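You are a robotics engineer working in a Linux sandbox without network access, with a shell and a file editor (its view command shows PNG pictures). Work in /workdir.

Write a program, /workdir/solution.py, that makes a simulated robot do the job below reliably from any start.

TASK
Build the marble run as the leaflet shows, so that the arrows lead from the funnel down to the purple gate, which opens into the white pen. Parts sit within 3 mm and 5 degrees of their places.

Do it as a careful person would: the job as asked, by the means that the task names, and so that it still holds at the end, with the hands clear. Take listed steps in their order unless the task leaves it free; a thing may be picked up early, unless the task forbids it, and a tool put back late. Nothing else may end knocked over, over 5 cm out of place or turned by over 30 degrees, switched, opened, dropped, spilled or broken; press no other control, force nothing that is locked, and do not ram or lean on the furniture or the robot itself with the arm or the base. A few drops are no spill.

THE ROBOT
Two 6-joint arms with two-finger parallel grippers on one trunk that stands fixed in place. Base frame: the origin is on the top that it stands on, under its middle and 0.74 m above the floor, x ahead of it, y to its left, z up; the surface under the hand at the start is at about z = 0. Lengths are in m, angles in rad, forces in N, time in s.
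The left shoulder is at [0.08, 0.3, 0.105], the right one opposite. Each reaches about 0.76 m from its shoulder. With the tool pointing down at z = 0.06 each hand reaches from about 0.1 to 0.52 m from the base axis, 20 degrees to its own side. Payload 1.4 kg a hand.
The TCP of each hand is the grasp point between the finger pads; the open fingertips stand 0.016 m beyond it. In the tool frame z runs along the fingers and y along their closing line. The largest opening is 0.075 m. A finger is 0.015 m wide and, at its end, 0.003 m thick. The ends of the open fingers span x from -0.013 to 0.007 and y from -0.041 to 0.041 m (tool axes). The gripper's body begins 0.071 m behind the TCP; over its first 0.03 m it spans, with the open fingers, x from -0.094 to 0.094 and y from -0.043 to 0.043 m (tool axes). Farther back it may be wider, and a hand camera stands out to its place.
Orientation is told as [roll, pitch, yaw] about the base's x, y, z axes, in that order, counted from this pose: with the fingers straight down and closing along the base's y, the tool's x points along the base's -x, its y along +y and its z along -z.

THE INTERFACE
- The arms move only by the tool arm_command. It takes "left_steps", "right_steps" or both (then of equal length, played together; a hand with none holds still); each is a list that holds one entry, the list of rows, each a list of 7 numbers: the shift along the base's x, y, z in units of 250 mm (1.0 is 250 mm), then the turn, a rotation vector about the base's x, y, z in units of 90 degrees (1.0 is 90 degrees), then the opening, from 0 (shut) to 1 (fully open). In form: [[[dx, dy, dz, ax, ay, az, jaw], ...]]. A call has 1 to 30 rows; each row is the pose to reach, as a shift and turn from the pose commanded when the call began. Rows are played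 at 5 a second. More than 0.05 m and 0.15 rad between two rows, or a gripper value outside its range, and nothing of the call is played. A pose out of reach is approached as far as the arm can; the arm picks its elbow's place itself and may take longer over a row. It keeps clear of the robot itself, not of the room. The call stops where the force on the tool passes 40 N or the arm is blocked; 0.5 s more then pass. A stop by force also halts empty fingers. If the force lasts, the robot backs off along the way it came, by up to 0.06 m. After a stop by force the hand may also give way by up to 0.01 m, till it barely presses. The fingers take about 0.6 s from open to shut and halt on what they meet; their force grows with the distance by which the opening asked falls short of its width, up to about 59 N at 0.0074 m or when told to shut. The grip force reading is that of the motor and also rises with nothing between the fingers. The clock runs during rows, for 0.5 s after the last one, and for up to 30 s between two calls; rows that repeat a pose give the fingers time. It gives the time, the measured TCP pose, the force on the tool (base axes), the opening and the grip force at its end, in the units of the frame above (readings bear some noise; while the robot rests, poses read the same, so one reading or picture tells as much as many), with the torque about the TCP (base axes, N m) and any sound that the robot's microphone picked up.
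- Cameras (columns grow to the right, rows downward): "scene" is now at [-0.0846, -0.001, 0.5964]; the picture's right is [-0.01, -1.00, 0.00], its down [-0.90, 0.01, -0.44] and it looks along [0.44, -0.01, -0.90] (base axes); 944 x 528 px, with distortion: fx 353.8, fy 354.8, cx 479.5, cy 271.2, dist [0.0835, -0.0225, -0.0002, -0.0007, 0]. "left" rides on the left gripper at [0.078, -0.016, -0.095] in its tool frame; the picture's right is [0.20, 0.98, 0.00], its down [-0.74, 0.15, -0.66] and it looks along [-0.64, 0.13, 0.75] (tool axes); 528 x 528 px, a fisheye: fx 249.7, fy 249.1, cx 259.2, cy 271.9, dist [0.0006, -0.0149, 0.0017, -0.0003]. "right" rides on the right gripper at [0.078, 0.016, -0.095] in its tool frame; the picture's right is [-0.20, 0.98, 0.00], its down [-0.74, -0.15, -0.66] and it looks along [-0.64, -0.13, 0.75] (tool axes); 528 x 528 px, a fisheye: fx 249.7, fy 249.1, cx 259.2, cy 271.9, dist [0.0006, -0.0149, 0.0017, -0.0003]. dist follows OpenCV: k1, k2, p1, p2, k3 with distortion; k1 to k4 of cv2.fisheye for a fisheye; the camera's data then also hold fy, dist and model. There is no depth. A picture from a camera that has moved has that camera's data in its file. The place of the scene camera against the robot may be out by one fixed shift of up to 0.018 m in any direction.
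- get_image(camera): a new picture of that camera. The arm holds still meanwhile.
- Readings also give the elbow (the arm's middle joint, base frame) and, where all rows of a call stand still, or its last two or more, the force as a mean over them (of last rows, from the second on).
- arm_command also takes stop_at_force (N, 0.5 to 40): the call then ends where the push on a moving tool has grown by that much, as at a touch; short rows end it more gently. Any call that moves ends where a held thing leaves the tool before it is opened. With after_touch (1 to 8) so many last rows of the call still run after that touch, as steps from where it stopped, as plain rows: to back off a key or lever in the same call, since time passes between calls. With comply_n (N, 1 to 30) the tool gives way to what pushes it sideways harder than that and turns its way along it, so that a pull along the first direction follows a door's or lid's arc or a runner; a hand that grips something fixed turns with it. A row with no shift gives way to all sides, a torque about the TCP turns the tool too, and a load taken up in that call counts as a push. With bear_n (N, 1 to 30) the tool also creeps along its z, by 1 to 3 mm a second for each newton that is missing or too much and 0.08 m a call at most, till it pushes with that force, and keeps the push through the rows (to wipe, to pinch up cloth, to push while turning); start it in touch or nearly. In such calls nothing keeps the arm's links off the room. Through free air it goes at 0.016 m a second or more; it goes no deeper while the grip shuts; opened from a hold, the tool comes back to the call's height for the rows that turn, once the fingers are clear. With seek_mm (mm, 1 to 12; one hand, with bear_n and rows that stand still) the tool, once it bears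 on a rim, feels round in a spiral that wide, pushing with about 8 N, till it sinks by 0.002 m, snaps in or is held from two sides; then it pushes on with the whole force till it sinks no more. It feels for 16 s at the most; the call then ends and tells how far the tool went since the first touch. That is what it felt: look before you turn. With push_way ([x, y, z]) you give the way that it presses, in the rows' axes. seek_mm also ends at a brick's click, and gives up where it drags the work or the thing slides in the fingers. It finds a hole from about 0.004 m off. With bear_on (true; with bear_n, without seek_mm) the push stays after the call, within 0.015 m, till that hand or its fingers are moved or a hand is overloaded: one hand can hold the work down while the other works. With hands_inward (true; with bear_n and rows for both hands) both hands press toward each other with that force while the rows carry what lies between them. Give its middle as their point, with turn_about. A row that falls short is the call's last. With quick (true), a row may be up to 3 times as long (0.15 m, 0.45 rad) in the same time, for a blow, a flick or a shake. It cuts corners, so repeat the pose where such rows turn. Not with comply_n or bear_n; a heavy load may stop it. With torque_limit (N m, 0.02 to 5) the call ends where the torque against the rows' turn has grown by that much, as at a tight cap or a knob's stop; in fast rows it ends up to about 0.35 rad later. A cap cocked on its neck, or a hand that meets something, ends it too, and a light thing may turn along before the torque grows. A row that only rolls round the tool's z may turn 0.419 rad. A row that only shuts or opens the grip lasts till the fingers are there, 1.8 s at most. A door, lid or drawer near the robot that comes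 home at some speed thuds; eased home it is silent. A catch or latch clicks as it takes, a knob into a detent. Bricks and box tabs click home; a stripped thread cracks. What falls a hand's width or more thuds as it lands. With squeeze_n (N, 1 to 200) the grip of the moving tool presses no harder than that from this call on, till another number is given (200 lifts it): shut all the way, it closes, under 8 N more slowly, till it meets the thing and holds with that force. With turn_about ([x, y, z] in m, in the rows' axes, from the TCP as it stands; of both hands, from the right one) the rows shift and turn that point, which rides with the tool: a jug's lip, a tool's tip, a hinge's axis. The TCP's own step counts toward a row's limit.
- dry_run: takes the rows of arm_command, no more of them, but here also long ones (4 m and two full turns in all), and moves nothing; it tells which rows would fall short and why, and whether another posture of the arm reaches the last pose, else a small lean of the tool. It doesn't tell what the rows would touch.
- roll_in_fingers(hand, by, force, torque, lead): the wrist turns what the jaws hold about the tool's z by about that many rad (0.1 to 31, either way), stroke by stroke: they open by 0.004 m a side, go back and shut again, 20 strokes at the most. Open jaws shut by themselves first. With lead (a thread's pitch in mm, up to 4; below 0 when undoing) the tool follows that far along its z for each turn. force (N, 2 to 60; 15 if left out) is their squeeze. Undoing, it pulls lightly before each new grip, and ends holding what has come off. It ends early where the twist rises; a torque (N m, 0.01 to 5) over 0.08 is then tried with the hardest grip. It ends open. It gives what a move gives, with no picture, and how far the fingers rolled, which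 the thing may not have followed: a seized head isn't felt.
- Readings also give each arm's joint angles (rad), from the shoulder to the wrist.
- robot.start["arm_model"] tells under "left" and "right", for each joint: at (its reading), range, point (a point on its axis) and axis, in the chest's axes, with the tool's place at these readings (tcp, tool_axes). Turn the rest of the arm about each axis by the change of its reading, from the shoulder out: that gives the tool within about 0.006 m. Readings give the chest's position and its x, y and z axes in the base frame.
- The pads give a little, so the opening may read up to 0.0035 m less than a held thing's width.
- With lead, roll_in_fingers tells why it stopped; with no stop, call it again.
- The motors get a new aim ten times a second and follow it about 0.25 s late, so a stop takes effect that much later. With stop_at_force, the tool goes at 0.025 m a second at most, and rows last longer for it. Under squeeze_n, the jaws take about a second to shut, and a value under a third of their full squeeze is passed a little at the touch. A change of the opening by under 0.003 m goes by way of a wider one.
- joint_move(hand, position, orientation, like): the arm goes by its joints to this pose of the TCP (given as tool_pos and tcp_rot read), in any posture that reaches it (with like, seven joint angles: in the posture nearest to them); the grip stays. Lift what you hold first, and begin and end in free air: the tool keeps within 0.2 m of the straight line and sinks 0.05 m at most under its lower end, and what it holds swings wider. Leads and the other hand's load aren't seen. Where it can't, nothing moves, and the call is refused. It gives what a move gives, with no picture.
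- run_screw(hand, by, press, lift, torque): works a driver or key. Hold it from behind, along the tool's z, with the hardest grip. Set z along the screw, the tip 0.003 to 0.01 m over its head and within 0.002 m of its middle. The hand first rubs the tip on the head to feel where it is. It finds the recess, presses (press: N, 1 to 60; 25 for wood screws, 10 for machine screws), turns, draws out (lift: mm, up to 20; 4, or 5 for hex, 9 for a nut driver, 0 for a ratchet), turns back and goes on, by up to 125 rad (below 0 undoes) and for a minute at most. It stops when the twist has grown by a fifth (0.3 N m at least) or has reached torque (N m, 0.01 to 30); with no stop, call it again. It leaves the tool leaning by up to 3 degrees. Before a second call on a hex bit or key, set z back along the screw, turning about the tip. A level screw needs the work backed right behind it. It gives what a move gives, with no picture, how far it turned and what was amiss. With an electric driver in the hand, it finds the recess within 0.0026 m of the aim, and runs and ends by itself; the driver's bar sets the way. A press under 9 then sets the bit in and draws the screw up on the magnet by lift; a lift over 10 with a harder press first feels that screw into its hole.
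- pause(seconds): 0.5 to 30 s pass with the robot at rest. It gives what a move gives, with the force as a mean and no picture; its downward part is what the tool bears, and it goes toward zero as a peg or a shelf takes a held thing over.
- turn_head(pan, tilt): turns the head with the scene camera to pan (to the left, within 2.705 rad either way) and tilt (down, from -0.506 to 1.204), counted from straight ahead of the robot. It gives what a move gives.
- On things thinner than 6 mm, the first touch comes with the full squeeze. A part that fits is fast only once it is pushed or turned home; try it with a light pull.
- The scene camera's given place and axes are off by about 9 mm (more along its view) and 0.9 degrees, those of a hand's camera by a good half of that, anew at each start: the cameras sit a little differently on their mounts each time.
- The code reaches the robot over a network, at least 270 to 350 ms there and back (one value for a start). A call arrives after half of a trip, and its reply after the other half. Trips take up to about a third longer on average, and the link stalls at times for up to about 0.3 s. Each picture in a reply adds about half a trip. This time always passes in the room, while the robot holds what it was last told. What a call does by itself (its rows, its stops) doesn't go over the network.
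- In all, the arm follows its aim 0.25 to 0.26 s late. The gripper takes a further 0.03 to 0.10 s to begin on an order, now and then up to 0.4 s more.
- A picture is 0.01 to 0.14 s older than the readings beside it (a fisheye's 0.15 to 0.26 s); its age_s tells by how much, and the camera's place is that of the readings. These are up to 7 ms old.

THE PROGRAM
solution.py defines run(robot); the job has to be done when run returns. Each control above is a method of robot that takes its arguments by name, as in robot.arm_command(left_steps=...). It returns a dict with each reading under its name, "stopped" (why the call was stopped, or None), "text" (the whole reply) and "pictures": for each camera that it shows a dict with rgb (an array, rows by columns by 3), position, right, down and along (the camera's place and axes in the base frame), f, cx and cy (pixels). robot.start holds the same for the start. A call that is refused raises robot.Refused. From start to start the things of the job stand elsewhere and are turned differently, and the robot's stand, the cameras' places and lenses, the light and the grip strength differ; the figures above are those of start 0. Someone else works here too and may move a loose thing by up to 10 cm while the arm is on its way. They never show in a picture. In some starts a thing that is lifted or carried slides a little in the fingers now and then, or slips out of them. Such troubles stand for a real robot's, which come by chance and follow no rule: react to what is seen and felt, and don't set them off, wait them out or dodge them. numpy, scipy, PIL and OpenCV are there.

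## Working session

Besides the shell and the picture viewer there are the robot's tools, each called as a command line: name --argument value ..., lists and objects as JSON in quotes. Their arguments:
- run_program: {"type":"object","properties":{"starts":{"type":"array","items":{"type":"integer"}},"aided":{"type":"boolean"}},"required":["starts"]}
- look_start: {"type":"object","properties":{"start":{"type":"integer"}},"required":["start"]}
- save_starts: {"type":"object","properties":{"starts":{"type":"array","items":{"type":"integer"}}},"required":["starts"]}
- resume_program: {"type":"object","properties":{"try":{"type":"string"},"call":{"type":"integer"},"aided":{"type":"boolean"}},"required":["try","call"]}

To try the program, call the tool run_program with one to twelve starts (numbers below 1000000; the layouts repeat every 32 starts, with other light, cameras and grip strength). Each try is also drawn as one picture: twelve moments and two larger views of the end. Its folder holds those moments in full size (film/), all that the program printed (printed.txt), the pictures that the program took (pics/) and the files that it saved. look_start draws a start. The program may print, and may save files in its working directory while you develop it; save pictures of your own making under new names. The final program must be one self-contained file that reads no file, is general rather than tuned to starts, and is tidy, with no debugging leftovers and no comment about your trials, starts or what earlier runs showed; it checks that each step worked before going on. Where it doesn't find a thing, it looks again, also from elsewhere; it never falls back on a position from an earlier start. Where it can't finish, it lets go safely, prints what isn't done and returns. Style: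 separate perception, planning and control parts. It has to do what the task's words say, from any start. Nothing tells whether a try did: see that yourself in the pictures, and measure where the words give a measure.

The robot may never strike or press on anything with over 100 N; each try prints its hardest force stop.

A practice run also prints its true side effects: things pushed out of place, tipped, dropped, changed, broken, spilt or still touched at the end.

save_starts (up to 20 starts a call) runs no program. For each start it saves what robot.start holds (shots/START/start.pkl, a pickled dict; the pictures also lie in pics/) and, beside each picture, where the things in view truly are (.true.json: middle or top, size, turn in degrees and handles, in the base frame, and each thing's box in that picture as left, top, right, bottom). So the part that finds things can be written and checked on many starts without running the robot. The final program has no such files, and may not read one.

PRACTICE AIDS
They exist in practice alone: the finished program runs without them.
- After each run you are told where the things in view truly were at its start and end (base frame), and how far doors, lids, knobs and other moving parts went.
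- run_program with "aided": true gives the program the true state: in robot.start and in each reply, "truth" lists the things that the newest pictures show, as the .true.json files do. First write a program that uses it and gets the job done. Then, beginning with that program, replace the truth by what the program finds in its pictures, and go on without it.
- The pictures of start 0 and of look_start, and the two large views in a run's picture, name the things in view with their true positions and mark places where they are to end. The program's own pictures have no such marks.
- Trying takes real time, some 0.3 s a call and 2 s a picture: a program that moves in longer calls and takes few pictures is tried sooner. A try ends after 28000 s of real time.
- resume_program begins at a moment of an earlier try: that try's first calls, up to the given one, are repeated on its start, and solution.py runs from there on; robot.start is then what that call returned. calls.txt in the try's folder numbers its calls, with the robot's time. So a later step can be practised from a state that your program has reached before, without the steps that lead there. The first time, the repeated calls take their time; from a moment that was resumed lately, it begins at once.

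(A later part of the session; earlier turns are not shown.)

```bash
cd /workdir/dev; cat src/00_head.py src/10_shape.py src/20_kit.py
```

```text
"""Builds the marble run of the leaflet with two soft arms and three cameras.

The file has five parts: geometry and models (the kit, the arms), perception (fits those models
to pictures), planning (grasps, hand-overs, paths), control (arm motion) and the job itself.
Lengths are in m and angles in rad; poses are 4 x 4 matrices in the base frame.
"""
import itertools
from collections import Counter
from dataclasses import dataclass, field

import cv2
import numpy as np
from scipy.sparse.csgraph import dijkstra
from scipy.spatial import ConvexHull
from scipy.spatial.transform import Rotation

MM = 1e-3
DEG = np.pi / 180
UP = np.array([0.0, 0.0, 1.0])
HANDS = ("left", "right")
SIDE = {"left": 1.0, "right": -1.0}


# ======================================================================================
# Geometry
# ======================================================================================

def axis_turn(axis, angle):
    """Rotation matrices about the x (0), y (1) or z (2) axis; angle may be an array."""
    angle = np.asarray(angle, float)
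    i, j = (axis + 1) % 3, (axis + 2) % 3
    out = np.zeros(angle.shape + (3, 3))
    out[..., axis, axis] = 1
    out[..., i, i] = out[..., j, j] = np.cos(angle)
    out[..., j, i] = np.sin(angle)
    out[..., i, j] = -out[..., j, i]
    return out


def frame(turn=np.eye(3), place=(0, 0, 0)):
    """Poses from rotation matrices and positions, which broadcast against each other."""
    turn, place = np.asarray(turn, float), np.asarray(place, float)
    out = np.zeros(np.broadcast_shapes(turn.shape[:-2], place.shape[:-1]) + (4, 4))
    out[..., :3, :3], out[..., :3, 3], out[..., 3, 3] = turn, place, 1
    return out


def upright(x, y, z=0.0, yaw=0.0):
    return frame(axis_turn(2, yaw), np.stack(np.broadcast_arrays(x, y, z), -1))


def inverse(pose):
    turn = np.swapaxes(pose[..., :3, :3], -1, -2)
    return frame(turn, -(turn @ pose[..., :3, 3:])[..., 0])


def carry(pose, points):
    """Points (n x 3) given in the axes of one or many poses, in the outer frame."""
    return points @ np.swapaxes(pose[..., :3, :3], -1, -2) + pose[..., None, :3, 3]


def shifted(pose, shift):
    return frame(pose[..., :3, :3], pose[..., :3, 3] + shift)


def twist_pose(twist):
    """The pose of a shift and a rotation vector, given as six numbers."""
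    return frame(Rotation.from_rotvec(twist[3:]).as_matrix(), twist[:3])


def pose_twist(pose):
    return np.r_[pose[:3, 3], Rotation.from_matrix(pose[:3, :3]).as_rotvec()]


def pose_step(start, end):
    """Shift and rotation vector, in base axes, that lead from one pose to another."""
    return np.r_[end[:3, 3] - start[:3, 3], Rotation.from_matrix(end[:3, :3] @ start[:3, :3].T).as_rotvec()]


def stepped(pose, step):
    return frame(Rotation.from_rotvec(step[3:]).as_matrix() @ pose[:3, :3], pose[:3, 3] + step[:3])


def yaw_of(pose):
    return np.arctan2(pose[..., 1, 0], pose[..., 0, 0])


def lean_of(pose):
    return np.arccos(np.clip(pose[..., 2, 2], -1, 1))


def wrap(angle):
    return (angle + np.pi) % (2 * np.pi) - np.pi


def length(vectors):
    return np.sqrt((vectors * vectors).sum(-1))


def unit(vectors):
    return vectors / np.maximum(length(vectors), 1e-12)[..., None]


def ramp(value, low, high):
    """0 at low, 1 at high and clipped beyond; low may be the larger one."""
    return np.clip((value - low) / (high - low), 0, 1)


# ======================================================================================
# Models: shapes
# ======================================================================================

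COLOURS = ("none", "red", "orange", "brown", "tan", "yellow", "green", "blue", "purple",
           "white", "cream", "black", "hole")
COLOUR = {name: index for index, name in enumerate(COLOURS)}
INK = COLOUR["white"], COLOUR["black"]
EDGE_SPACING = 1.5 * MM


class Shape:
    """A union of upright truncated cones and convex hulls, each of one colour.

    cones: (colour, x, y, z0, z1, r0, r1); hulls: (colour, corners).
    """

    def __init__(self, cones=(), hulls=()):
        self.cones = np.array([cone[1:] for cone in cones], float).reshape(-1, 6)
        self.colours = np.array([COLOUR[solid[0]] for solid in (*cones, *hulls)])
        rings = sorted({(x, y, z, r) for x, y, z0, z1, r0, r1 in self.cones for z, r in ((z0, r0), (z1, r1))})
        edges = [self._ring(*ring) for ring in rings]
        self.planes = []
        for _, corners in hulls:
            planes, creases = self._hull(np.array(corners, float))
            self.planes.append(planes)
            edges += [self._line(*crease) for crease in creases]
        self.points, self.tangents = (np.concatenate(column) for column in zip(*edges))
        self.middle = (self.points.min(0) + self.points.max(0)) / 2
        self.reach = length(self.points - self.middle).max() + MM

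    @staticmethod
    def _ring(x, y, z, radius):
        angle = np.linspace(0, 2 * np.pi, max(6, int(2 * np.pi * radius / EDGE_SPACING)), endpoint=False)
        cos, sin, zero = np.cos(angle), np.sin(angle), 0 * angle
        return np.c_[x + radius * cos, y + radius * sin, z + zero], np.c_[-sin, cos, zero]

    @staticmethod
    def _line(start, end):
        count = max(1, int(length(end - start) / EDGE_SPACING))
        along = (np.arange(count)[:, None] + 0.5) / count
        return start + along * (end - start), np.tile(unit(end - start), (count, 1))

    @staticmethod
    def _hull(corners):
        hull = ConvexHull(corners)
        creases = [corners[np.delete(face, k)] for i, face in enumerate(hull.simplices)
                   for k, j in enumerate(hull.neighbors[i])
                   if i < j and hull.equations[i, :3] @ hull.equations[j, :3] < 0.9999]
        return np.unique(hull.equations.round(8), axis=0), creases

    def edges(self, eye):
        """Points and tangents of all edges, with the cones' flanks as seen from eye."""
        edges = [(self.points, self.tangents)]
        for x, y, z0, z1, r0, r1 in self.cones:
            cos = (r0 + (r1 - r0) * (eye[2] - z0) / (z1 - z0)) / max(np.hypot(eye[0] - x, eye[1] - y), 1e-6)
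            if abs(cos) < 1 and z1 - z0 > MM:
                for angle in np.arctan2(eye[1] - y, eye[0] - x) + np.arccos(cos) * np.array([-1, 1]):
                    out = np.array([np.cos(angle), np.sin(angle), 0])
                    edges.append(self._line(np.array([x, y, z0]) + r0 * out, np.array([x, y, z1]) + r1 * out))
        return (np.concatenate(column) for column in zip(*edges))

    def cast(self, eye, rays):
        """Distance to, and colour of, what unit rays from eye meet first (inf if nothing)."""
        with np.errstate(divide="ignore", invalid="ignore"):
            hits = np.column_stack([self._cast_cones(eye, rays)]
                                   + [self._cast_hull(planes, eye, rays) for planes in self.planes])
        return hits.min(1), self.colours[hits.argmin(1)]

    def _cast_cones(self, eye, rays):
        x, y, z0, z1, r0, r1 = self.cones.T
        ex, ey, (dx, dy, dz) = eye[0] - x, eye[1] - y, rays.T[:, :, None]
        slope = (r1 - r0) / (z1 - z0)
        radius = r0 + slope * (eye[2] - z0)
        a = dx * dx + dy * dy - (slope * dz) ** 2
        b = ex * dx + ey * dy - radius * slope * dz
        root = np.sqrt(b * b - a * (ex * ex + ey * ey - radius * radius))
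        first = np.full(a.shape, np.inf)
        for t in ((-b - root) / a, (-b + root) / a):
            z = eye[2] + t * dz
            first = np.where((t > 0) & (t < first) & (z >= z0) & (z <= z1), t, first)
        for z, r in ((z0, r0), (z1, r1)):
            t = (z - eye[2]) / dz
            first = np.where((t > 0) & (t < first) & ((ex + t * dx) ** 2 + (ey + t * dy) ** 2 <= r * r), t, first)
        return first

    @staticmethod
    def _cast_hull(planes, eye, rays):
        rate = rays @ planes[:, :3].T + 1e-12
        t = -(planes[:, :3] @ eye + planes[:, 3]) / rate
        enter, leave = np.where(rate < 0, t, -np.inf).max(1), np.where(rate > 0, t, np.inf).min(1)
        return np.where((enter < leave) & (enter > 0), enter, np.inf)


def box(colour, xs, ys, zs):
    return colour, np.array(list(itertools.product(xs, ys, zs))) * MM


def lathe(colour, profile, x=0.0, y=0.0):
    """Cones of a turned body; profile lists (height, radius) upward, in mm."""
    return [(colour, *(MM * np.array([x, y, z0, z1, r0, r1])))
            for (z0, r0), (z1, r1) in zip(profile, profile[1:]) if z1 > z0]


# ======================================================================================
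# Models: the kit and the leaflet's design (sizes in mm)
# ======================================================================================

STOREY = 38 * MM
SPIGOT = 11 * MM
FIRST_FOOT = 21 * MM
PEGS = {"A": (-77.5, 58.45), "B": (57.5, 58.45), "C": (-10.0, -58.45)}
LEAFLET_LEAN = 27 * DEG

# The leaflet's steps, one storey each. A chute's arrow runs from its first peg to its second;
# the gate's spout points along the board's x, into the pen.
DESIGN = (
    (("gate", "C"), ("tube", "A"), ("tube", "B")),
    (("blue chute", "BC"), ("tube", "A")),
    (("green chute", "AB"), ("tube", "C")),
    (("yellow chute", "CA"), ("tube", "B")),
    (("red chute", "BC"), ("tube", "A")),
    (("roof", "A"), ("roof", "C"), ("funnel", "B")),
)


@dataclass(eq=False)
class Kind:
    """A sort of thing, with its origin in the middle of its foot."""
    name: str
    shape: Shape
    blocks: list           # room taken: x, y, half length, half width, corner radius, z0, z1
    probes: dict           # colour: points that show it from any side
    search_turns: np.ndarray = field(default_factory=lambda: np.zeros(1))
    headings: tuple = ()   # turns that only a detail (arrow, spout) tells apart
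    sockets: tuple = (0,)  # their places along x
    grip_width: float = 44 * MM
    grip_height: float = 24 * MM
    top_grip_width: float = 33 * MM
    top_grip_height: float = 49.5 * MM
    fallen_leans: tuple = (90 * DEG, 180 * DEG)

    @property
    def colour(self):
        return COLOURS[self.shape.colours[0]]

    @property
    def core(self):
        """Points well inside it."""
        return MM * np.array([(x + u * (half_x + 0.6 * radius), y + v * (half_y + 0.6 * radius), (z0 + z1) / 2)
                              for x, y, half_x, half_y, radius, z0, z1 in self.blocks
                              for u, v in ((0, 0), (-1, 0), (1, 0), (0, -1), (0, 1))])

    @property
    def round(self):
        return len(self.search_turns) == 1 and not self.headings

    def resting(self, lean, roll=0.0):
        """Its pose when it touches the table at a lean, turned about its own axis by roll, its middle over the origin."""
        turn = axis_turn(0, lean) @ axis_turn(2, roll)
        x, y, _ = turn @ [0, 0, self.shape.middle[2]]
        return frame(turn, (-x, -y, -(self.shape.points @ turn[2]).min()))

    @property
    def falls(self):
        """The poses in which it may come to lie after a fall."""
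        turns = np.arange(18) * 20 * DEG if len(self.sockets) == 1 else (0, np.pi)
        return [upright(0, 0, 0, turn) @ self.resting(lean) for lean in self.fallen_leans
                for turn in (turns if lean < 179 * DEG else turns[:1])]


def circle(radius, z, x=0.0, y=0.0):
    return [(x + radius * np.cos(angle), y + radius * np.sin(angle), z) for angle in np.arange(8) * np.pi / 4]


def socket(x=0.0):
    return lathe("hole", [(-0.02, 17), (0.1, 17)], x)


def tube_cones(colour, x=0.0):
    return (lathe(colour, [(0, 21.9), (37, 21.9), (37, 16.4), (46.7, 16.4), (48.8, 14.8)], x)
            + lathe("hole", [(48.7, 11.4), (48.82, 11.4)], x) + socket(x))


def tube_blocks(x=0.0):
    return [(x, 0, 0, 0, 22, 0, 37), (x, 0, 0, 0, 16.5, 37, 49)]


def tube_probes(x=0.0):
    return circle(18, 3, x) + circle(18, 35, x)


def arrow(colour, place):
    """Two thin hulls; place maps (along, across, lift) to the chute's axes."""
    shaft, head = [(-22, -2.7), (-22, 2.7), (4, -2.7), (4, 2.7)], [(4, -7), (4, 7), (22, 0)]
    return [(colour, MM * np.array([place(u, v, lift) for u, v in corners for lift in (0, 0.1)]))
            for corners in (shaft, head)]


def chute(colour):
    ink = "black" if colour == "yellow" else "white"
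    hulls = [box(colour, (-52, 52), ys, zs)
             for ys, zs in (((-13.9, -10), (6, 28.6)), ((10, 13.9), (6, 28.6)), ((-10, 10), (6.1, 18)))]
    hulls += arrow(ink, lambda u, v, lift: (u, v, 18 + lift))
    hulls += arrow(ink, lambda u, v, lift: (u, 13.9 + lift, 16.7 + v))
    hulls += arrow(ink, lambda u, v, lift: (u, -13.9 - lift, 16.7 + v))
    channel = [(x, y, 26) for x in (-35, -12, 12, 35) for y in (-11, 11)]
    return Kind(colour + " chute", Shape(tube_cones(colour, -67.5) + tube_cones(colour, 67.5), hulls),
                tube_blocks(-67.5) + tube_blocks(67.5) + [(0, 0, 50, 14, 0, 6, 29)],
                {colour: tube_probes(-67.5) + tube_probes(67.5) + channel},
                np.arange(36) * 5 * DEG, (0, np.pi), (-67.5 * MM, 67.5 * MM), 28 * MM, 20 * MM)


def gate():
    spout = [(x, y, z) for y in (-8.4, 8.4) for x, z in ((29, 12.5), (29, 14.5), (18, 14), (18, 17))]
    return Kind("gate", Shape(tube_cones("purple"), [("purple", MM * np.array(spout))]),
                tube_blocks() + [(24, 0, 5, 8.5, 0, 12, 34)], {"purple": tube_probes()},
                headings=tuple(np.arange(36) * 10 * DEG), grip_height=27 * MM)


def board():
    cones = [cone for x in (-95, 95) for y in (-77, 77) for cone in lathe("brown", [(0, 20), (18, 20), (20, 18.5)], x, y)]
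    cones += [cone for x, y in PEGS.values() for cone in lathe("tan", [(20, 16), (30, 16), (32, 15.4)], x, y)]
    hulls = [("brown", np.r_[box("", (-x, x), (-y, y), (0, 18))[1], box("", (-u, u), (-v, v), (20,))[1]])
             for x, y, u, v in ((115, 77, 113.5, 77), (95, 97, 95, 95.5))]
    hulls += [box("white", xs, ys, (20, 29.6)) for xs, ys in (
        ((16, 101), (-89.9, -86.4)), ((16, 101), (-30.8, -27.3)), ((16, 19.5), (-89.9, -27.3)), ((97.5, 101), (-89.9, -27.3)))]
    rim = ([(x, y, 20) for x in np.linspace(-90, 90, 6) for y in (-92, 88)]
           + [(x, y, 20) for x in (-108, 108) for y in np.linspace(-70, 70, 5)])
    return Kind("board", Shape(cones, hulls),
                [(0, 0, 95, 77, 20, 0, 20), (58.5, -58.5, 42.5, 31.5, 0, 20, 30)]
                + [(x, y, 0, 0, 16.5, 20, 32) for x, y in PEGS.values()],
                {"brown": rim, "tan": [point for x, y in PEGS.values() for point in circle(10, 32, x, y)]},
                np.arange(90) * 4 * DEG)


def leaflet():
    """The sheet faces its own -y; it is known by the brown boards drawn on it."""
    def on_sheet(u, v):
        return u, v * np.sin(LEAFLET_LEAN), v * np.cos(LEAFLET_LEAN)

    corners = [on_sheet(u, v) for u in (-210, 210) for v in (0, 303)] + [(u, 190, 0) for u in (-210, 210)]
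    drawn = [(-186, 188), (-150, 203), (-132, 200), (-108, 176), (-52, 185), (-30, 170), (30, 180), (52, 167),
             (104, 175), (132, 165), (188, 172), (-188, 30), (-130, 38), (-106, 30), (-52, 38), (-18, 32),
             (58, 50), (94, 30), (94, 60), (140, 80), (186, 70), (186, 108), (120, 28)]
    steps = [(0, on_sheet(0, v)[1] + 20, 210, 20, 0, 0, on_sheet(0, v + 38)[2]) for v in range(0, 300, 38)]
    return Kind("leaflet", Shape([], [("white", MM * np.array(corners))]), steps,
                {"brown": [on_sheet(*point) for point in drawn]}, np.arange(-130, -49, 2) * DEG)


def dish():
    corners = [point for x in (-23, 23) for y in (-23, 23) for z in (0, 22) for point in circle(12, z, x, y)]
    return Kind("dish", Shape([], [("brown", MM * np.array(corners))]), [(0, 0, 25, 25, 12, 0, 23)],
                {"brown": [(x, y, 20) for x in (-27, 0, 27) for y in (-27, 0, 27) if x or y]}, np.arange(9) * 10 * DEG)


FULL_OPENING = 75 * MM
BOARD, LEAFLET, DISH = board(), leaflet(), dish()
PARTS = {kind.name: kind for kind in (
    *map(chute, ("red", "green", "blue", "yellow")),
    gate(),
    Kind("tube", Shape(tube_cones("tan")), tube_blocks(), {"tan": tube_probes()}),
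    Kind("roof", Shape(lathe("orange", [(0, 21.9), (16.5, 21.9), (40.5, 4.3)]) + socket()),
         [(0, 0, 0, 0, 22, 0, 22), (0, 0, 0, 0, 14, 22, 42)],
         {"orange": circle(18, 3) + circle(18, 15) + circle(3, 35)}, grip_height=15 * MM,
         top_grip_width=44 * MM, top_grip_height=19 * MM, fallen_leans=(90 * DEG, 126 * DEG)),
    Kind("funnel", Shape(lathe("cream", [(0, 21.9), (19.5, 21.9), (31.8, 29.3), (42, 29.3)])
                         + lathe("hole", [(41.9, 25.8), (42.02, 25.8)]) + socket()),
         [(0, 0, 0, 0, 22, 0, 20), (0, 0, 0, 0, 29.5, 20, 42)], {},
         grip_width=59 * MM, grip_height=35 * MM, top_grip_width=59 * MM, top_grip_height=43 * MM,
         fallen_leans=(77 * DEG, 180 * DEG)),
)}

EXPECTED = Counter([BOARD, LEAFLET] + [PARTS[name] for name in PARTS for step in DESIGN for used, _ in step if used == name] + [DISH])


@dataclass(eq=False)
class Slot:
    """The place of one part in the design; part is what has been seated there."""
    kind: Kind
    storey: int
    pegs: str
    part: object = None

    @property
    def on_board(self):
        ends = MM * np.array([PEGS[peg] for peg in self.pegs])
        run = ends[-1] - ends[0]
        return upright(*ends.mean(0), FIRST_FOOT + self.storey * STOREY, np.arctan2(run[1], run[0]))

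    def __str__(self):
        return f"{self.kind.name} on {'-'.join(self.pegs)} in storey {self.storey + 1}"
```

```bash
cd /workdir/dev; cat src/25_arm.py src/28_room.py src/30_picture.py src/33_search.py
```

```text
# ======================================================================================
# Models: the arms
# ======================================================================================
# The hand's axes have z up the wrist, y along the closing line and x away from the camera.
# Joints are counted from the pose with the upper arm upright and the fingers down.

ARM_FOOT = {hand: np.array([0.06, 0.3 * SIDE[hand], 0.105]) for hand in HANDS}
LINKS = ((2, (0.02, 0, 0)), (1, (0, 0, 0.264)), (1, (0.245, 0, 0.06)), (1, (0, 0, -0.074)),
         (0, (0, 0, 0)), (2, (-0.044, 0, -0.1663)))  # axis of the joint, then the link beyond it
JOINT_LOW = np.array([-2.58, -1.535, -1.536, -3.106, -1.535, -2.059])
JOINT_HIGH = np.array([2.58, 2.059, 1.483, -0.036, 1.535, 2.059])
STIFFNESS = np.array([80.0, 80.0, 80.0, 10.0, 10.0, 10.0])       # N m per rad
FRICTION_LAG = np.array([3.6, 10.5, 4.3, 3.8, 3.6, 4.0]) * 1e-3  # a joint stops this short of its aim
BACKLASH = np.array([2.2, 0.4, 0.3, 0.2, 0.75, 0.9]) * 1e-3
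PARKED = np.array([0.0, -0.35, -0.65, -0.75, 0.0, 0.0])


def tool_pose(readings, hand):
    return frame(Rotation.from_euler("xyz", readings[hand + "_tcp_rot"]).as_matrix(), readings[hand + "_tool_pos"])


def link_poses(joints):
    """Poses (..., 7, 4, 4) of the six joints and the hand, from the arm's foot."""
    turn, place = np.broadcast_to(np.eye(3), joints.shape[:-1] + (3, 3)), np.zeros(joints.shape[:-1] + (3,))
    poses = []
    for (axis, link), angle in zip(LINKS, np.moveaxis(joints, -1, 0)):
        turn = turn @ axis_turn(axis, angle)
        poses.append(frame(turn, place))
        place = place + turn @ link
    return np.stack(poses + [frame(turn, place)], -3)


def solve_joints(pose):
    """The joints that give hand poses, from the arm's foot; nan where these are out of reach."""
    (_, (offset, _, _)), (_, (_, _, upper)), (_, (run, _, rise)), (_, (_, _, drop)), _, (_, tool) = LINKS
    wrist = pose[..., :3, 3] - pose[..., :3, :3] @ tool
    swing = np.arctan2(wrist[..., 1], wrist[..., 0])
    turn = axis_turn(2, -swing) @ pose[..., :3, :3]
    pitch = np.arctan2(turn[..., 0, 2], turn[..., 2, 2])
    out = np.hypot(wrist[..., 0], wrist[..., 1]) - offset - drop * np.sin(pitch)
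    up = wrist[..., 2] - drop * np.cos(pitch)
    fore = np.hypot(run, rise)
    with np.errstate(invalid="ignore"):
        bend = np.arccos((out * out + up * up - upper * upper - fore * fore) / (2 * upper * fore))
    shoulder = np.arctan2(out, up) - np.arctan2(fore * np.sin(bend), upper + fore * np.cos(bend))
    elbow = bend - np.arctan2(run, rise)
    return np.stack([swing, shoulder, elbow, pitch - shoulder - elbow, -np.arcsin(np.clip(turn[..., 1, 2], -1, 1)),
                     np.arctan2(turn[..., 1, 0], turn[..., 1, 1])], -1)


def joint_twists(poses):
    """Twists (6 x 6; the origin's velocity, then the turn) that the joints give to the hand."""
    axes = np.array([pose[:3, axis] for pose, (axis, _) in zip(poses, LINKS)])
    return np.r_[np.cross(poses[:6, :3, 3], axes).T, axes.T]


def finger_shape(side):
    knee = [(27.4, 0, 13.8), (27.4, 2.5, 13.8), (-6.8, 0, 13.8), (-6.8, 7.1, 13.8)]
    tip = [(x, y, -13.8) for x in (-6.3, 5.8) for y in (0, 2.5)]
    root = [(31.1, 0, 20), (44.2, 0, 56), (44.2, 14, 56)] + [(-6.8, y, z) for y in (0, 22.5) for z in (51.4, 56)]
    return Shape([], [("black", MM * np.array(knee + end) * [1, side, 1]) for end in (tip, root)])


FINGERS = {side: finger_shape(side) for side in (1, -1)}
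GRIPPER_BODY = Shape(lathe("black", [(90, 32), (200, 32)], 44), [box("black", (-12, 80), (-62, 62), (50, 92))])

# Balls (x, y, z, radius; mm) that cover a finger, from its inner face, and the rest of the hand.
FINGER_BALLS = MM * np.array([(-4, 2, -13, 3), (4, 2, -13, 3), (-3, 3, -2, 4), (12, 3, -2, 4), (-2, 4, 14, 5), (26, 4, 14, 5),
                              (0, 8, 32, 8), (41, 7, 33, 8), (3, 12, 55, 13), (30, 12, 55, 13), (58, 12, 53, 13), (84, 13, 59, 13)])
HAND_BALLS = MM * np.array([(x, y, 88, 21) for x in (8, 42, 76) for y in (-28, 0, 28)]
                           + [(44, 0, 125, 36), (44, 0, 166, 40), (-5, 0, 135, 18), (-45, 0, 120, 20)])
CAMERA_BALL = MM * np.array([0, 0, -12, 25])  # in the camera's axes
NOMINAL_CAMERA_BALL = MM * np.array([-86, 0, 104, 40])  # in the hand's, wide enough for either side
ARM_BALLS = ((3, (0.062, 0, -0.074), 0.043), (3, (0.015, 0, -0.01), 0.045), (2, (0.17, 0, 0.055), 0.04),
             (2, (0.09, 0, 0.045), 0.055), (2, (0, 0, 0), 0.06), (1, (0, 0, 0.18), 0.05))  # joint, place in its axes, radius
UPPER_ARM_RADIUS = 0.04


def finger_balls(opening):
    return np.concatenate([(FINGER_BALLS + [0, opening / 2, 0, 0]) * [1, side, 1, 1] for side in (1, -1)])


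# What stands on the table of the robot itself, as blocks in the base frame: feet and camera mast.
ROBOT_BLOCKS = ([block for y in (-300, 300) for block in ((60, y, 36, 100, 0, 0, 8), (60, y, 0, 0, 40, 0, 145))]
                + [(5, 0, 0, 0, 52, 0, 50), (-10, 0, 15, 0, 30, 0, 250), (-45, 0, 45, 0, 40, 250, 700)])


def keep_out(side):
    """Blocks around the arms' feet that the robot keeps a hand out of, going by its readings."""
    return ([(60, y, 36, 104, 5, 0, 55) for y in (-300, 300)]
            + [(60, 300 * side, 0, 0, 72, 84, 126), (82, -300 * side, 0, 0, 55, 84, 126)])


# ======================================================================================
# Models: the room that things take
# ======================================================================================

class Room:
    """Rounded blocks, in groups that each have a pose."""
    HORIZON = 60 * MM  # wider gaps are not told apart

    def __init__(self, groups=()):
        self.groups = []
        for blocks, pose in groups:
            self.add(blocks, pose)

    def add(self, blocks, pose=np.eye(4)):
        blocks = MM * np.array(blocks, float)
        x, y, half_x, half_y, radius, z0, z1 = blocks.T
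        low = (x - half_x - radius).min(), (y - half_y - radius).min(), z0.min()
        high = (x + half_x + radius).max(), (y + half_y + radius).max(), z1.max()
        corners = carry(pose, np.array(list(itertools.product(*zip(low, high)))))
        self.groups.append((blocks, inverse(pose), corners.min(0), corners.max(0)))

    def gaps(self, centres, radii=0.0):
        """The gap between each ball (..., 3) and the nearest block; negative where they overlap."""
        points, radii = centres.reshape(-1, 3), np.broadcast_to(radii, centres.shape[:-1]).ravel()
        gaps = np.full(len(points), self.HORIZON)
        reach = radii + self.HORIZON
        for blocks, view, low, high in self.groups:
            near = np.flatnonzero((points[:, 1] + reach > low[1]) & (points[:, 1] - reach < high[1]))
            near = near[((points[near] + reach[near, None] > low) & (points[near] - reach[near, None] < high)).all(1)]
            x, y, z = carry(view, points[near]).T
            for middle_x, middle_y, half_x, half_y, radius, z0, z1 in blocks if len(near) else ():
                out_x, out_y = np.abs(x - middle_x) - half_x, np.abs(y - middle_y) - half_y
                level = outside(out_x, out_y) - radius
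                gaps[near] = np.minimum(gaps[near], outside(level, np.maximum(z0 - z, z - z1)) - radii[near])
        return gaps.reshape(centres.shape[:-1])

    def holds(self, kind, pose):
        """Whether a thing at that pose would lie well inside what is here already."""
        return self.gaps(carry(pose, kind.core)).min() < 0


def outside(first, second):
    """Signed distance from a corner, given the signed distances from its two faces."""
    return np.hypot(np.maximum(first, 0), np.maximum(second, 0)) + np.minimum(np.maximum(first, second), 0)


# ======================================================================================
# Perception: pictures
# ======================================================================================

# Hue in degrees (rising, then falling flank) and saturation (rising, then falling flank).
COLOUR_RANGE = {
    "red": (-20, -10, 10, 14, 0.25, 0.40, 2.0, 3.0),
    "orange": (10, 14, 25, 28, 0.52, 0.64, 2.0, 3.0),
    "brown": (8, 13, 26, 30, 0.16, 0.27, 0.66, 0.76),
    "tan": (25, 29, 38, 41, 0.22, 0.33, 0.80, 1.10),
    "yellow": (35, 39, 50, 58, 0.42, 0.58, 2.0, 3.0),
    "green": (80, 100, 150, 170, 0.18, 0.32, 2.0, 3.0),
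    "blue": (195, 210, 240, 249, 0.18, 0.32, 2.0, 3.0),
    "purple": (243, 252, 285, 300, 0.18, 0.32, 2.0, 3.0),
}
ANY_EDGE = 0.15  # the worth of a nearby edge whose colours do not suit, as under glare
FISHEYE_RIM = 1.05
GAMMA = 2.2


def likeness(colour, rgb):
    """How well white-balanced values (the table is 1) match a named colour, from 0 to 1."""
    hsv = cv2.cvtColor(np.ascontiguousarray(rgb, np.float32).reshape(-1, 1, 3), cv2.COLOR_RGB2HSV)
    hue, saturation, value = np.moveaxis(hsv.reshape(rgb.shape), -1, 0)
    if colour in COLOUR_RANGE:
        h0, h1, h2, h3, s0, s1, s2, s3 = COLOUR_RANGE[colour]
        hue = (hue + 40) % 360 - 40
        return (ramp(hue, h0, h1) * ramp(hue, h3, h2) * ramp(saturation, s0, s1) * ramp(saturation, s3, s2)
                * ramp(value, 0.04, 0.10))
    if colour == "black":
        return ramp(value, 0.75, 0.55) * ramp(saturation * value, 0.22, 0.12)
    return ramp(saturation, 0.42, 0.26) * ramp(value, 0.25, 0.45)


class Picture:
    """A picture with its lens; pose is the camera's pose as reported."""

    def __init__(self, data):
        self.rgb = data["rgb"].astype(np.float32)
        self.light = None
        self.height, self.width = self.rgb.shape[:2]
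        self.focal = np.array([data["f"], data["fy"]])
        self.centre = np.array([data["cx"], data["cy"]])
        self.dist = np.asarray(data["dist"], float)
        self.fisheye = data["model"] == "fisheye"
        axes = np.column_stack([data["right"], data["down"], data["along"]])
        self.pose = frame(Rotation.from_matrix(axes).as_matrix(), data["position"])
        self._maps = {}

    def balance(self, white):
        self.rgb = self.rgb / np.float32(white)
        self.light = self.rgb ** GAMMA

    def project(self, points):
        """Pixels of points given in the camera's axes."""
        x, y, z = np.moveaxis(points, -1, 0)
        if self.fisheye:
            rho = np.hypot(x, y) + 1e-12
            theta = np.arctan2(rho, z)
            scale = theta * np.polyval(np.r_[self.dist[::-1], 1], theta * theta) / rho
            x, y = x * scale, y * scale
        else:
            k1, k2, p1, p2, k3 = self.dist
            x, y = x / np.maximum(z, 1e-3), y / np.maximum(z, 1e-3)
            r2 = np.minimum(x * x + y * y, 3.2)
            scale = 1 + r2 * (k1 + r2 * (k2 + r2 * k3))
            x, y = (x * scale + 2 * p1 * x * y + p2 * (r2 + 2 * x * x),
                    y * scale + 2 * p2 * x * y + p1 * (r2 + 2 * y * y))
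        return np.stack([x, y], -1) * self.focal + self.centre

    def slopes(self, points):
        """Derivatives (n x 2 x 3) of the pixels by the points."""
        steps = 1e-6 * np.eye(3)
        return np.swapaxes(self.project(points[:, None] + steps) - self.project(points)[:, None], 1, 2) / 1e-6

    def shows(self, points, margin=3):
        pixels = self.project(points)
        inside = (pixels > margin).all(-1) & (pixels < np.array([self.width, self.height]) - 1 - margin).all(-1)
        rim = FISHEYE_RIM - margin / self.focal[0] if self.fisheye else 1.1
        return inside & (points[..., 2] > np.cos(rim) * length(points))

    def sample(self, pixels, layer=None):
        """The picture, or a layer of its size, at pixels (any shape, then 2)."""
        layer = self.rgb if layer is None else layer
        flat = pixels.reshape(-1, 2).astype(np.float32)
        rows = np.pad(flat, ((0, -len(flat) % 1024 or 1024), (0, 0))).reshape(-1, 1024, 2)
        values = cv2.remap(layer, rows, None, cv2.INTER_LINEAR, borderMode=cv2.BORDER_REPLICATE)
        return values.reshape(-1, *layer.shape[2:])[:len(flat)].reshape(pixels.shape[:-1] + layer.shape[2:])

    def colour_map(self, colour):
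        if colour not in self._maps:
            self._maps[colour] = likeness(colour, cv2.GaussianBlur(self.rgb, (0, 0), 0.7)).astype(np.float32)
        return self._maps[colour]


def table_grey(values):
    """The table's colour, from values (n x 3) of which most show the table."""
    top = values.max(1)
    values = values[(top - values.min(1) <= 0.25 * top) & (top >= 0.45 * np.percentile(top, 90))]
    if len(values) < 20:
        return None
    low, high = np.percentile(values.sum(1), [40, 90])
    return np.median(values[(values.sum(1) >= low) & (values.sum(1) <= high)], 0)


def cast(bodies, rays):
    """Distance, colour and body index of what the rays of a camera meet first.

    bodies: (shape, pose in the camera's axes).
    """
    depth, colour, owner = np.full(len(rays), np.inf), np.zeros(len(rays), int), np.full(len(rays), -1)
    for index, (shape, pose) in enumerate(bodies):
        middle = pose[:3, :3] @ shape.middle + pose[:3, 3]
        along = rays @ middle
        near = np.flatnonzero((middle @ middle - along ** 2 < shape.reach ** 2) & (along > -shape.reach))
        if len(near):
            distance, met = shape.cast(inverse(pose)[:3, 3], rays[near] @ pose[:3, :3])
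            first = distance < depth[near]
            depth[near[first]], colour[near[first]], owner[near[first]] = distance[first], met[first], index
    return depth, colour, owner


@dataclass
class Outline:
    """Points on the colour borders that a set of bodies should show."""
    body: np.ndarray      # index of the body
    point: np.ndarray     # in that body's axes
    normal: np.ndarray    # in the picture, from the inner to the outer colour
    inner: np.ndarray
    outer: np.ndarray

    def __getitem__(self, keep):
        return Outline(*(column[keep] for column in vars(self).values()))

    def __len__(self):
        return len(self.body)

    def seen_from(self, poses):
        """The points in the camera's axes, for the bodies' poses in those axes."""
        poses = np.asarray(poses)[self.body]
        return np.einsum("nij,nj->ni", poses[:, :3, :3], self.point) + poses[:, :3, 3]


def outline(picture, bodies, wanted, spacing=3.0):
    """The visible colour borders of the wanted bodies, a point about every spacing pixels."""
    found = [(np.zeros(0, int), np.zeros((0, 3)), np.zeros((0, 3)), np.zeros((0, 3)))]
    for index in wanted:
        shape, pose = bodies[index]
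        eye = inverse(pose)[:3, 3]
        points, tangents = shape.edges(eye)
        share = np.minimum(1, EDGE_SPACING * picture.focal[0] / length(points - eye) / spacing)
        keep = np.diff(np.floor(np.cumsum(share)), prepend=0) > 0
        found.append((np.full(keep.sum(), index), points[keep], carry(pose, points[keep]),
                      tangents[keep] @ pose[:3, :3].T))
    body, point, spot, tangent = (np.concatenate(column) for column in zip(*found))
    keep = picture.shows(spot) & (length(np.cross(unit(spot), tangent)) > 0.2)
    keep[keep] = cast(bodies, unit(spot[keep]))[0] > length(spot[keep]) - 0.3 * MM
    body, point, spot, tangent = body[keep], point[keep], spot[keep], tangent[keep]
    across = unit(np.cross(spot, tangent))
    sides = np.concatenate([unit(unit(spot) + sign * 4e-4 * across) for sign in (-1, 1)])
    depth, colour, owner = (column.reshape(2, -1) for column in cast(bodies, sides))
    own = np.where(owner == body, np.abs(depth - length(spot)), np.inf)
    inner = np.where(own.max(0) < 3 * MM, colour.argmax(0), own.argmin(0))
    rows = np.arange(len(body))
    slopes = picture.slopes(spot)
    along = unit(np.einsum("nij,nj->ni", slopes, tangent))
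    normal = np.c_[-along[:, 1], along[:, 0]]
    normal *= (np.sign(np.einsum("ni,nij,nj->n", normal, slopes, across)) * (1 - 2 * inner))[:, None]
    result = Outline(body, point, normal, colour[inner, rows], colour[1 - inner, rows])
    return result[(own.min(0) < 6 * MM) & (result.inner != result.outer)]


def border_match(inner, outer, inside, outside):
    """How well the values on the two sides of a border suit the colours expected there."""
    brighter = (outside.sum(-1) - inside.sum(-1)) / (outside.sum(-1) + inside.sum(-1) + 0.05)
    if inner == "hole":
        return likeness(outer, outside) * ramp(brighter, 0.04, 0.16)
    if inner == "black":
        return likeness(inner, inside) * ramp(brighter, 0.05, 0.25)
    if inner in ("white", "cream") and outer in COLOUR_RANGE:
        return likeness(inner, inside) * likeness(outer, outside)
    if inner in ("white", "cream"):
        return likeness(inner, inside)
    own = likeness(inner, inside)
    return own * ramp(own - likeness(inner, outside), 0.1, 0.7)


def border_matches(borders, inside, outside):
    """border_match for each border point; the values' first axis runs over these points."""
    match = np.zeros(inside.shape[:-1])
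    for inner, outer in set(zip(borders.inner, borders.outer)):
        rows = (borders.inner == inner) & (borders.outer == outer)
        match[rows] = border_match(COLOURS[inner], COLOURS[outer], inside[rows], outside[rows])
    return match


def find_edges(picture, borders, pixels, spans):
    """Looks along each normal, spans pixels either way; gives the edge's offset and quality."""
    widest = int(np.ceil(spans.max()))
    steps = np.arange(-widest - 3, widest + 4)
    light = picture.sample(pixels[:, None] + steps[:, None] * borders.normal[:, None], picture.light)
    profile, grey = light ** (1 / GAMMA), light.mean(-1, keepdims=True)
    tones = np.concatenate([0.6 * grey, light - grey], -1)
    change = length(tones[:, 2:] - tones[:, :-2])[:, 1:-1]
    before, here, after = change[:, :-2], change[:, 1:-1], change[:, 2:]
    contrast = here / GAMMA / (0.02 + grey[:, 1:-5, 0] + grey[:, 5:-1, 0])
    away = steps[3:-3] / spans[:, None]
    match = np.maximum(border_matches(borders, profile[:, 1:-5], profile[:, 5:-1]), ANY_EDGE * (spans[:, None] < 4))
    quality = match * ramp(contrast, 0.008, 0.04) * ((here >= before) & (here > after) & (np.abs(away) <= 1))
    rows, best = np.arange(len(pixels)), (quality * np.sqrt(contrast) * np.exp(-0.5 * away ** 2)).argmax(1)
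    before, here, after = before[rows, best], here[rows, best], after[rows, best]
    fine = 0.5 * (after - before) / np.maximum(2 * here - before - after, 1e-6)
    return best - widest + np.clip(fine, -0.5, 0.5), quality[rows, best]


# ======================================================================================
# Perception: searching a picture for things
# ======================================================================================

CELL = 4 * MM


class Overhead:
    """A picture laid over a rectangle of the table; view is the base frame in the camera's axes."""

    def __init__(self, picture, view, x_range, y_range):
        self.picture, self.view = picture, view
        self.xs, self.ys = np.arange(*x_range, CELL), np.arange(*y_range, CELL)
        self._pixels = {}

    def sample(self, layer, height):
        """A layer of the picture at a height over the table; 0 where that is out of view."""
        level = round(height / CELL)
        if level not in self._pixels:
            grid = np.stack(np.broadcast_arrays(self.xs[:, None], self.ys, level * CELL), -1)
            points = grid @ self.view[:3, :3].T + self.view[:3, 3]
            self._pixels[level] = self.picture.project(points), self.picture.shows(points)
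        pixels, shown = self._pixels[level]
        return self.picture.sample(pixels, layer) * shown

    def peaks(self, score, least):
        """Cells of the local maxima, the best first."""
        score = cv2.GaussianBlur(score, (0, 0), 1.0)
        cells = np.argwhere((score >= cv2.dilate(score, np.ones((9, 9)))) & (score > least))
        return cells[np.argsort(-score[tuple(cells.T)])]


def slid(layer, shift):
    """The layer as read at a shift (x, y; m) from each cell."""
    matrix = np.float32([[1, 0, -shift[1] / CELL], [0, 1, -shift[0] / CELL]])
    return cv2.warpAffine(layer, matrix, layer.shape[::-1])


def colour_seeds(overhead, kind, rest, turns):
    """Poses at which the kind's probes fall on its colours, the best first."""
    probes = {colour: carry(rest, MM * np.array(points, float)) for colour, points in kind.probes.items()}
    layers = {(colour, z): overhead.sample(overhead.picture.colour_map(colour), z)
              for colour, points in probes.items() for z in set(points[:, 2])}
    best = np.zeros((len(overhead.xs), len(overhead.ys)), np.float32)
    best_turn = np.zeros(best.shape)
    for turn in turns:
        fills = [sum(slid(layers[colour, point[2]], point) for point in points @ axis_turn(2, turn).T) / len(points)
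                 for colour, points in probes.items()]
        fill = np.prod(fills, 0) ** (1 / len(fills))
        best_turn[fill > best] = turn
        best = np.maximum(best, fill)
    return [upright(overhead.xs[i], overhead.ys[j], 0, best_turn[i, j]) @ rest for i, j in overhead.peaks(best, 0.4)]


def rim_seeds(overhead, radius, height):
    """Poses at which a bright, colourless ring lies at that height, the best first."""
    picture = overhead.picture
    bright = overhead.sample(np.log(picture.rgb.min(-1) + 0.05), height)
    pale = overhead.sample(picture.colour_map("cream"), height)
    score = np.zeros_like(bright)
    for way in np.array(circle(1, 0) + [point @ axis_turn(2, np.pi / 8) for point in circle(1, 0)]):
        rim, inside, outside = (slid(bright, (radius + extra) * way) for extra in (0, -8 * MM, 8 * MM))
        score += slid(pale, radius * way) * (ramp(rim - inside, -0.02, 0.1) + ramp(rim - outside, -0.02, 0.1)) / 32
    return [upright(overhead.xs[i], overhead.ys[j]) for i, j in overhead.peaks(score, 0.35)]


def polish(picture, view, kind, pose, others, plane=np.eye(3), turns=1):
    """Slides and turns a pose in the x-y plane of some axes to where the outline suits best.

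    Gives the score there, the pose, and the score where it began.
    """
    first = None
    for step, count in ((3 * MM, 4), (1 * MM, 2)):
        body = kind.shape, view @ pose
        borders = outline(picture, [body] + others, [0])
        if len(borders) < max(10, 0.3 * len(outline(picture, [body], [0]))):
            return 0.0, pose, 0.0
        borders = borders[~np.isin(borders.inner, INK)]
        shifts = step * np.arange(-count, count + 1)
        plain = kind.round and abs(pose[:3, 2] @ plane[:, 2]) > 0.99
        x, y, turn = np.array(list(itertools.product(shifts, shifts, [0] if plain else step / 0.07 * np.arange(-turns, turns + 1)))).T
        middle = frame(plane, carry(pose, kind.shape.middle[None])[0])
        trials = middle @ upright(x, y, 0, turn) @ inverse(middle) @ pose
        pixels = picture.project(np.swapaxes(carry(view @ trials, borders.point), 0, 1))
        side = max(1.3, 0.6 * step * picture.focal[0] / length(body[1][:3, 3])) * borders.normal[:, None]
        inside, outside = picture.sample(pixels - side), picture.sample(pixels + side)
        contrast = ramp(length(inside - outside) / (length(inside + outside) + 0.05), 0.005, 0.05)
        scores = (border_matches(borders, inside, outside) * contrast).mean(0)
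        first = scores[len(scores) // 2] if first is None else first
        score, pose = scores.max(), trials[scores.argmax()]
    return score, pose, first


def table_edges(picture, view):
    """The y at which the grey table ends on the right and on the left, as far as is seen."""
    overhead = Overhead(picture, view, (0.0, 0.7), (-1.1, 1.1))
    red, green, blue = (overhead.sample(np.ascontiguousarray(picture.rgb[..., k]), 0) for k in range(3))
    top = np.max([red, green, blue], 0)
    tint = (top - np.min([red, green, blue], 0)) / (top + 1e-3)
    grey = ((tint < 0.07) & (top > 0.45)).sum(0) / np.maximum((top > 0.45).sum(0), 20)
    edges = []
    for side in (-1, 1):
        beyond = np.flatnonzero(overhead.ys * side > 0.33)[::side]
        edges.append(overhead.ys[beyond[np.cumsum(grey[beyond] - 0.35).argmax()]])
    return tuple(edges)


def heading_scores(picture, kind, pose, others):
    """For each of the kind's headings, the area (mm^2) of the picture that agrees with it."""
    spacing = 1.25
    middle = carry(pose, np.array([[0, 0, 0.02]]))[0]
    across = np.linalg.svd(middle[None])[2][1:]
    grid = MM * np.array(list(itertools.product(np.arange(-34, 34, spacing), repeat=2)))
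    points = middle + grid @ across
    points = points[picture.shows(points) & (cast(others, unit(points))[0] > length(middle))]
    own = np.array([np.isin(cast([(kind.shape, pose @ upright(0, 0, 0, turn))], unit(points))[1],
                            [COLOUR[kind.colour], COLOUR["hole"]]) for turn in kind.headings])
    if own.all(0).sum() < 50:
        return np.zeros(len(own))
    pixels = picture.project(points)
    light = picture.sample(pixels, picture.light)
    chroma = light - light.mean(1, keepdims=True)
    usual = np.median(chroma[own.all(0)], 0)
    share = np.clip(chroma @ usual / (usual @ usual + 1e-9), 0, 1.2)
    share *= ramp(picture.sample(pixels, picture.colour_map(kind.colour)), 0.0, 0.3)
    return own @ (share - 0.5) * spacing ** 2
```

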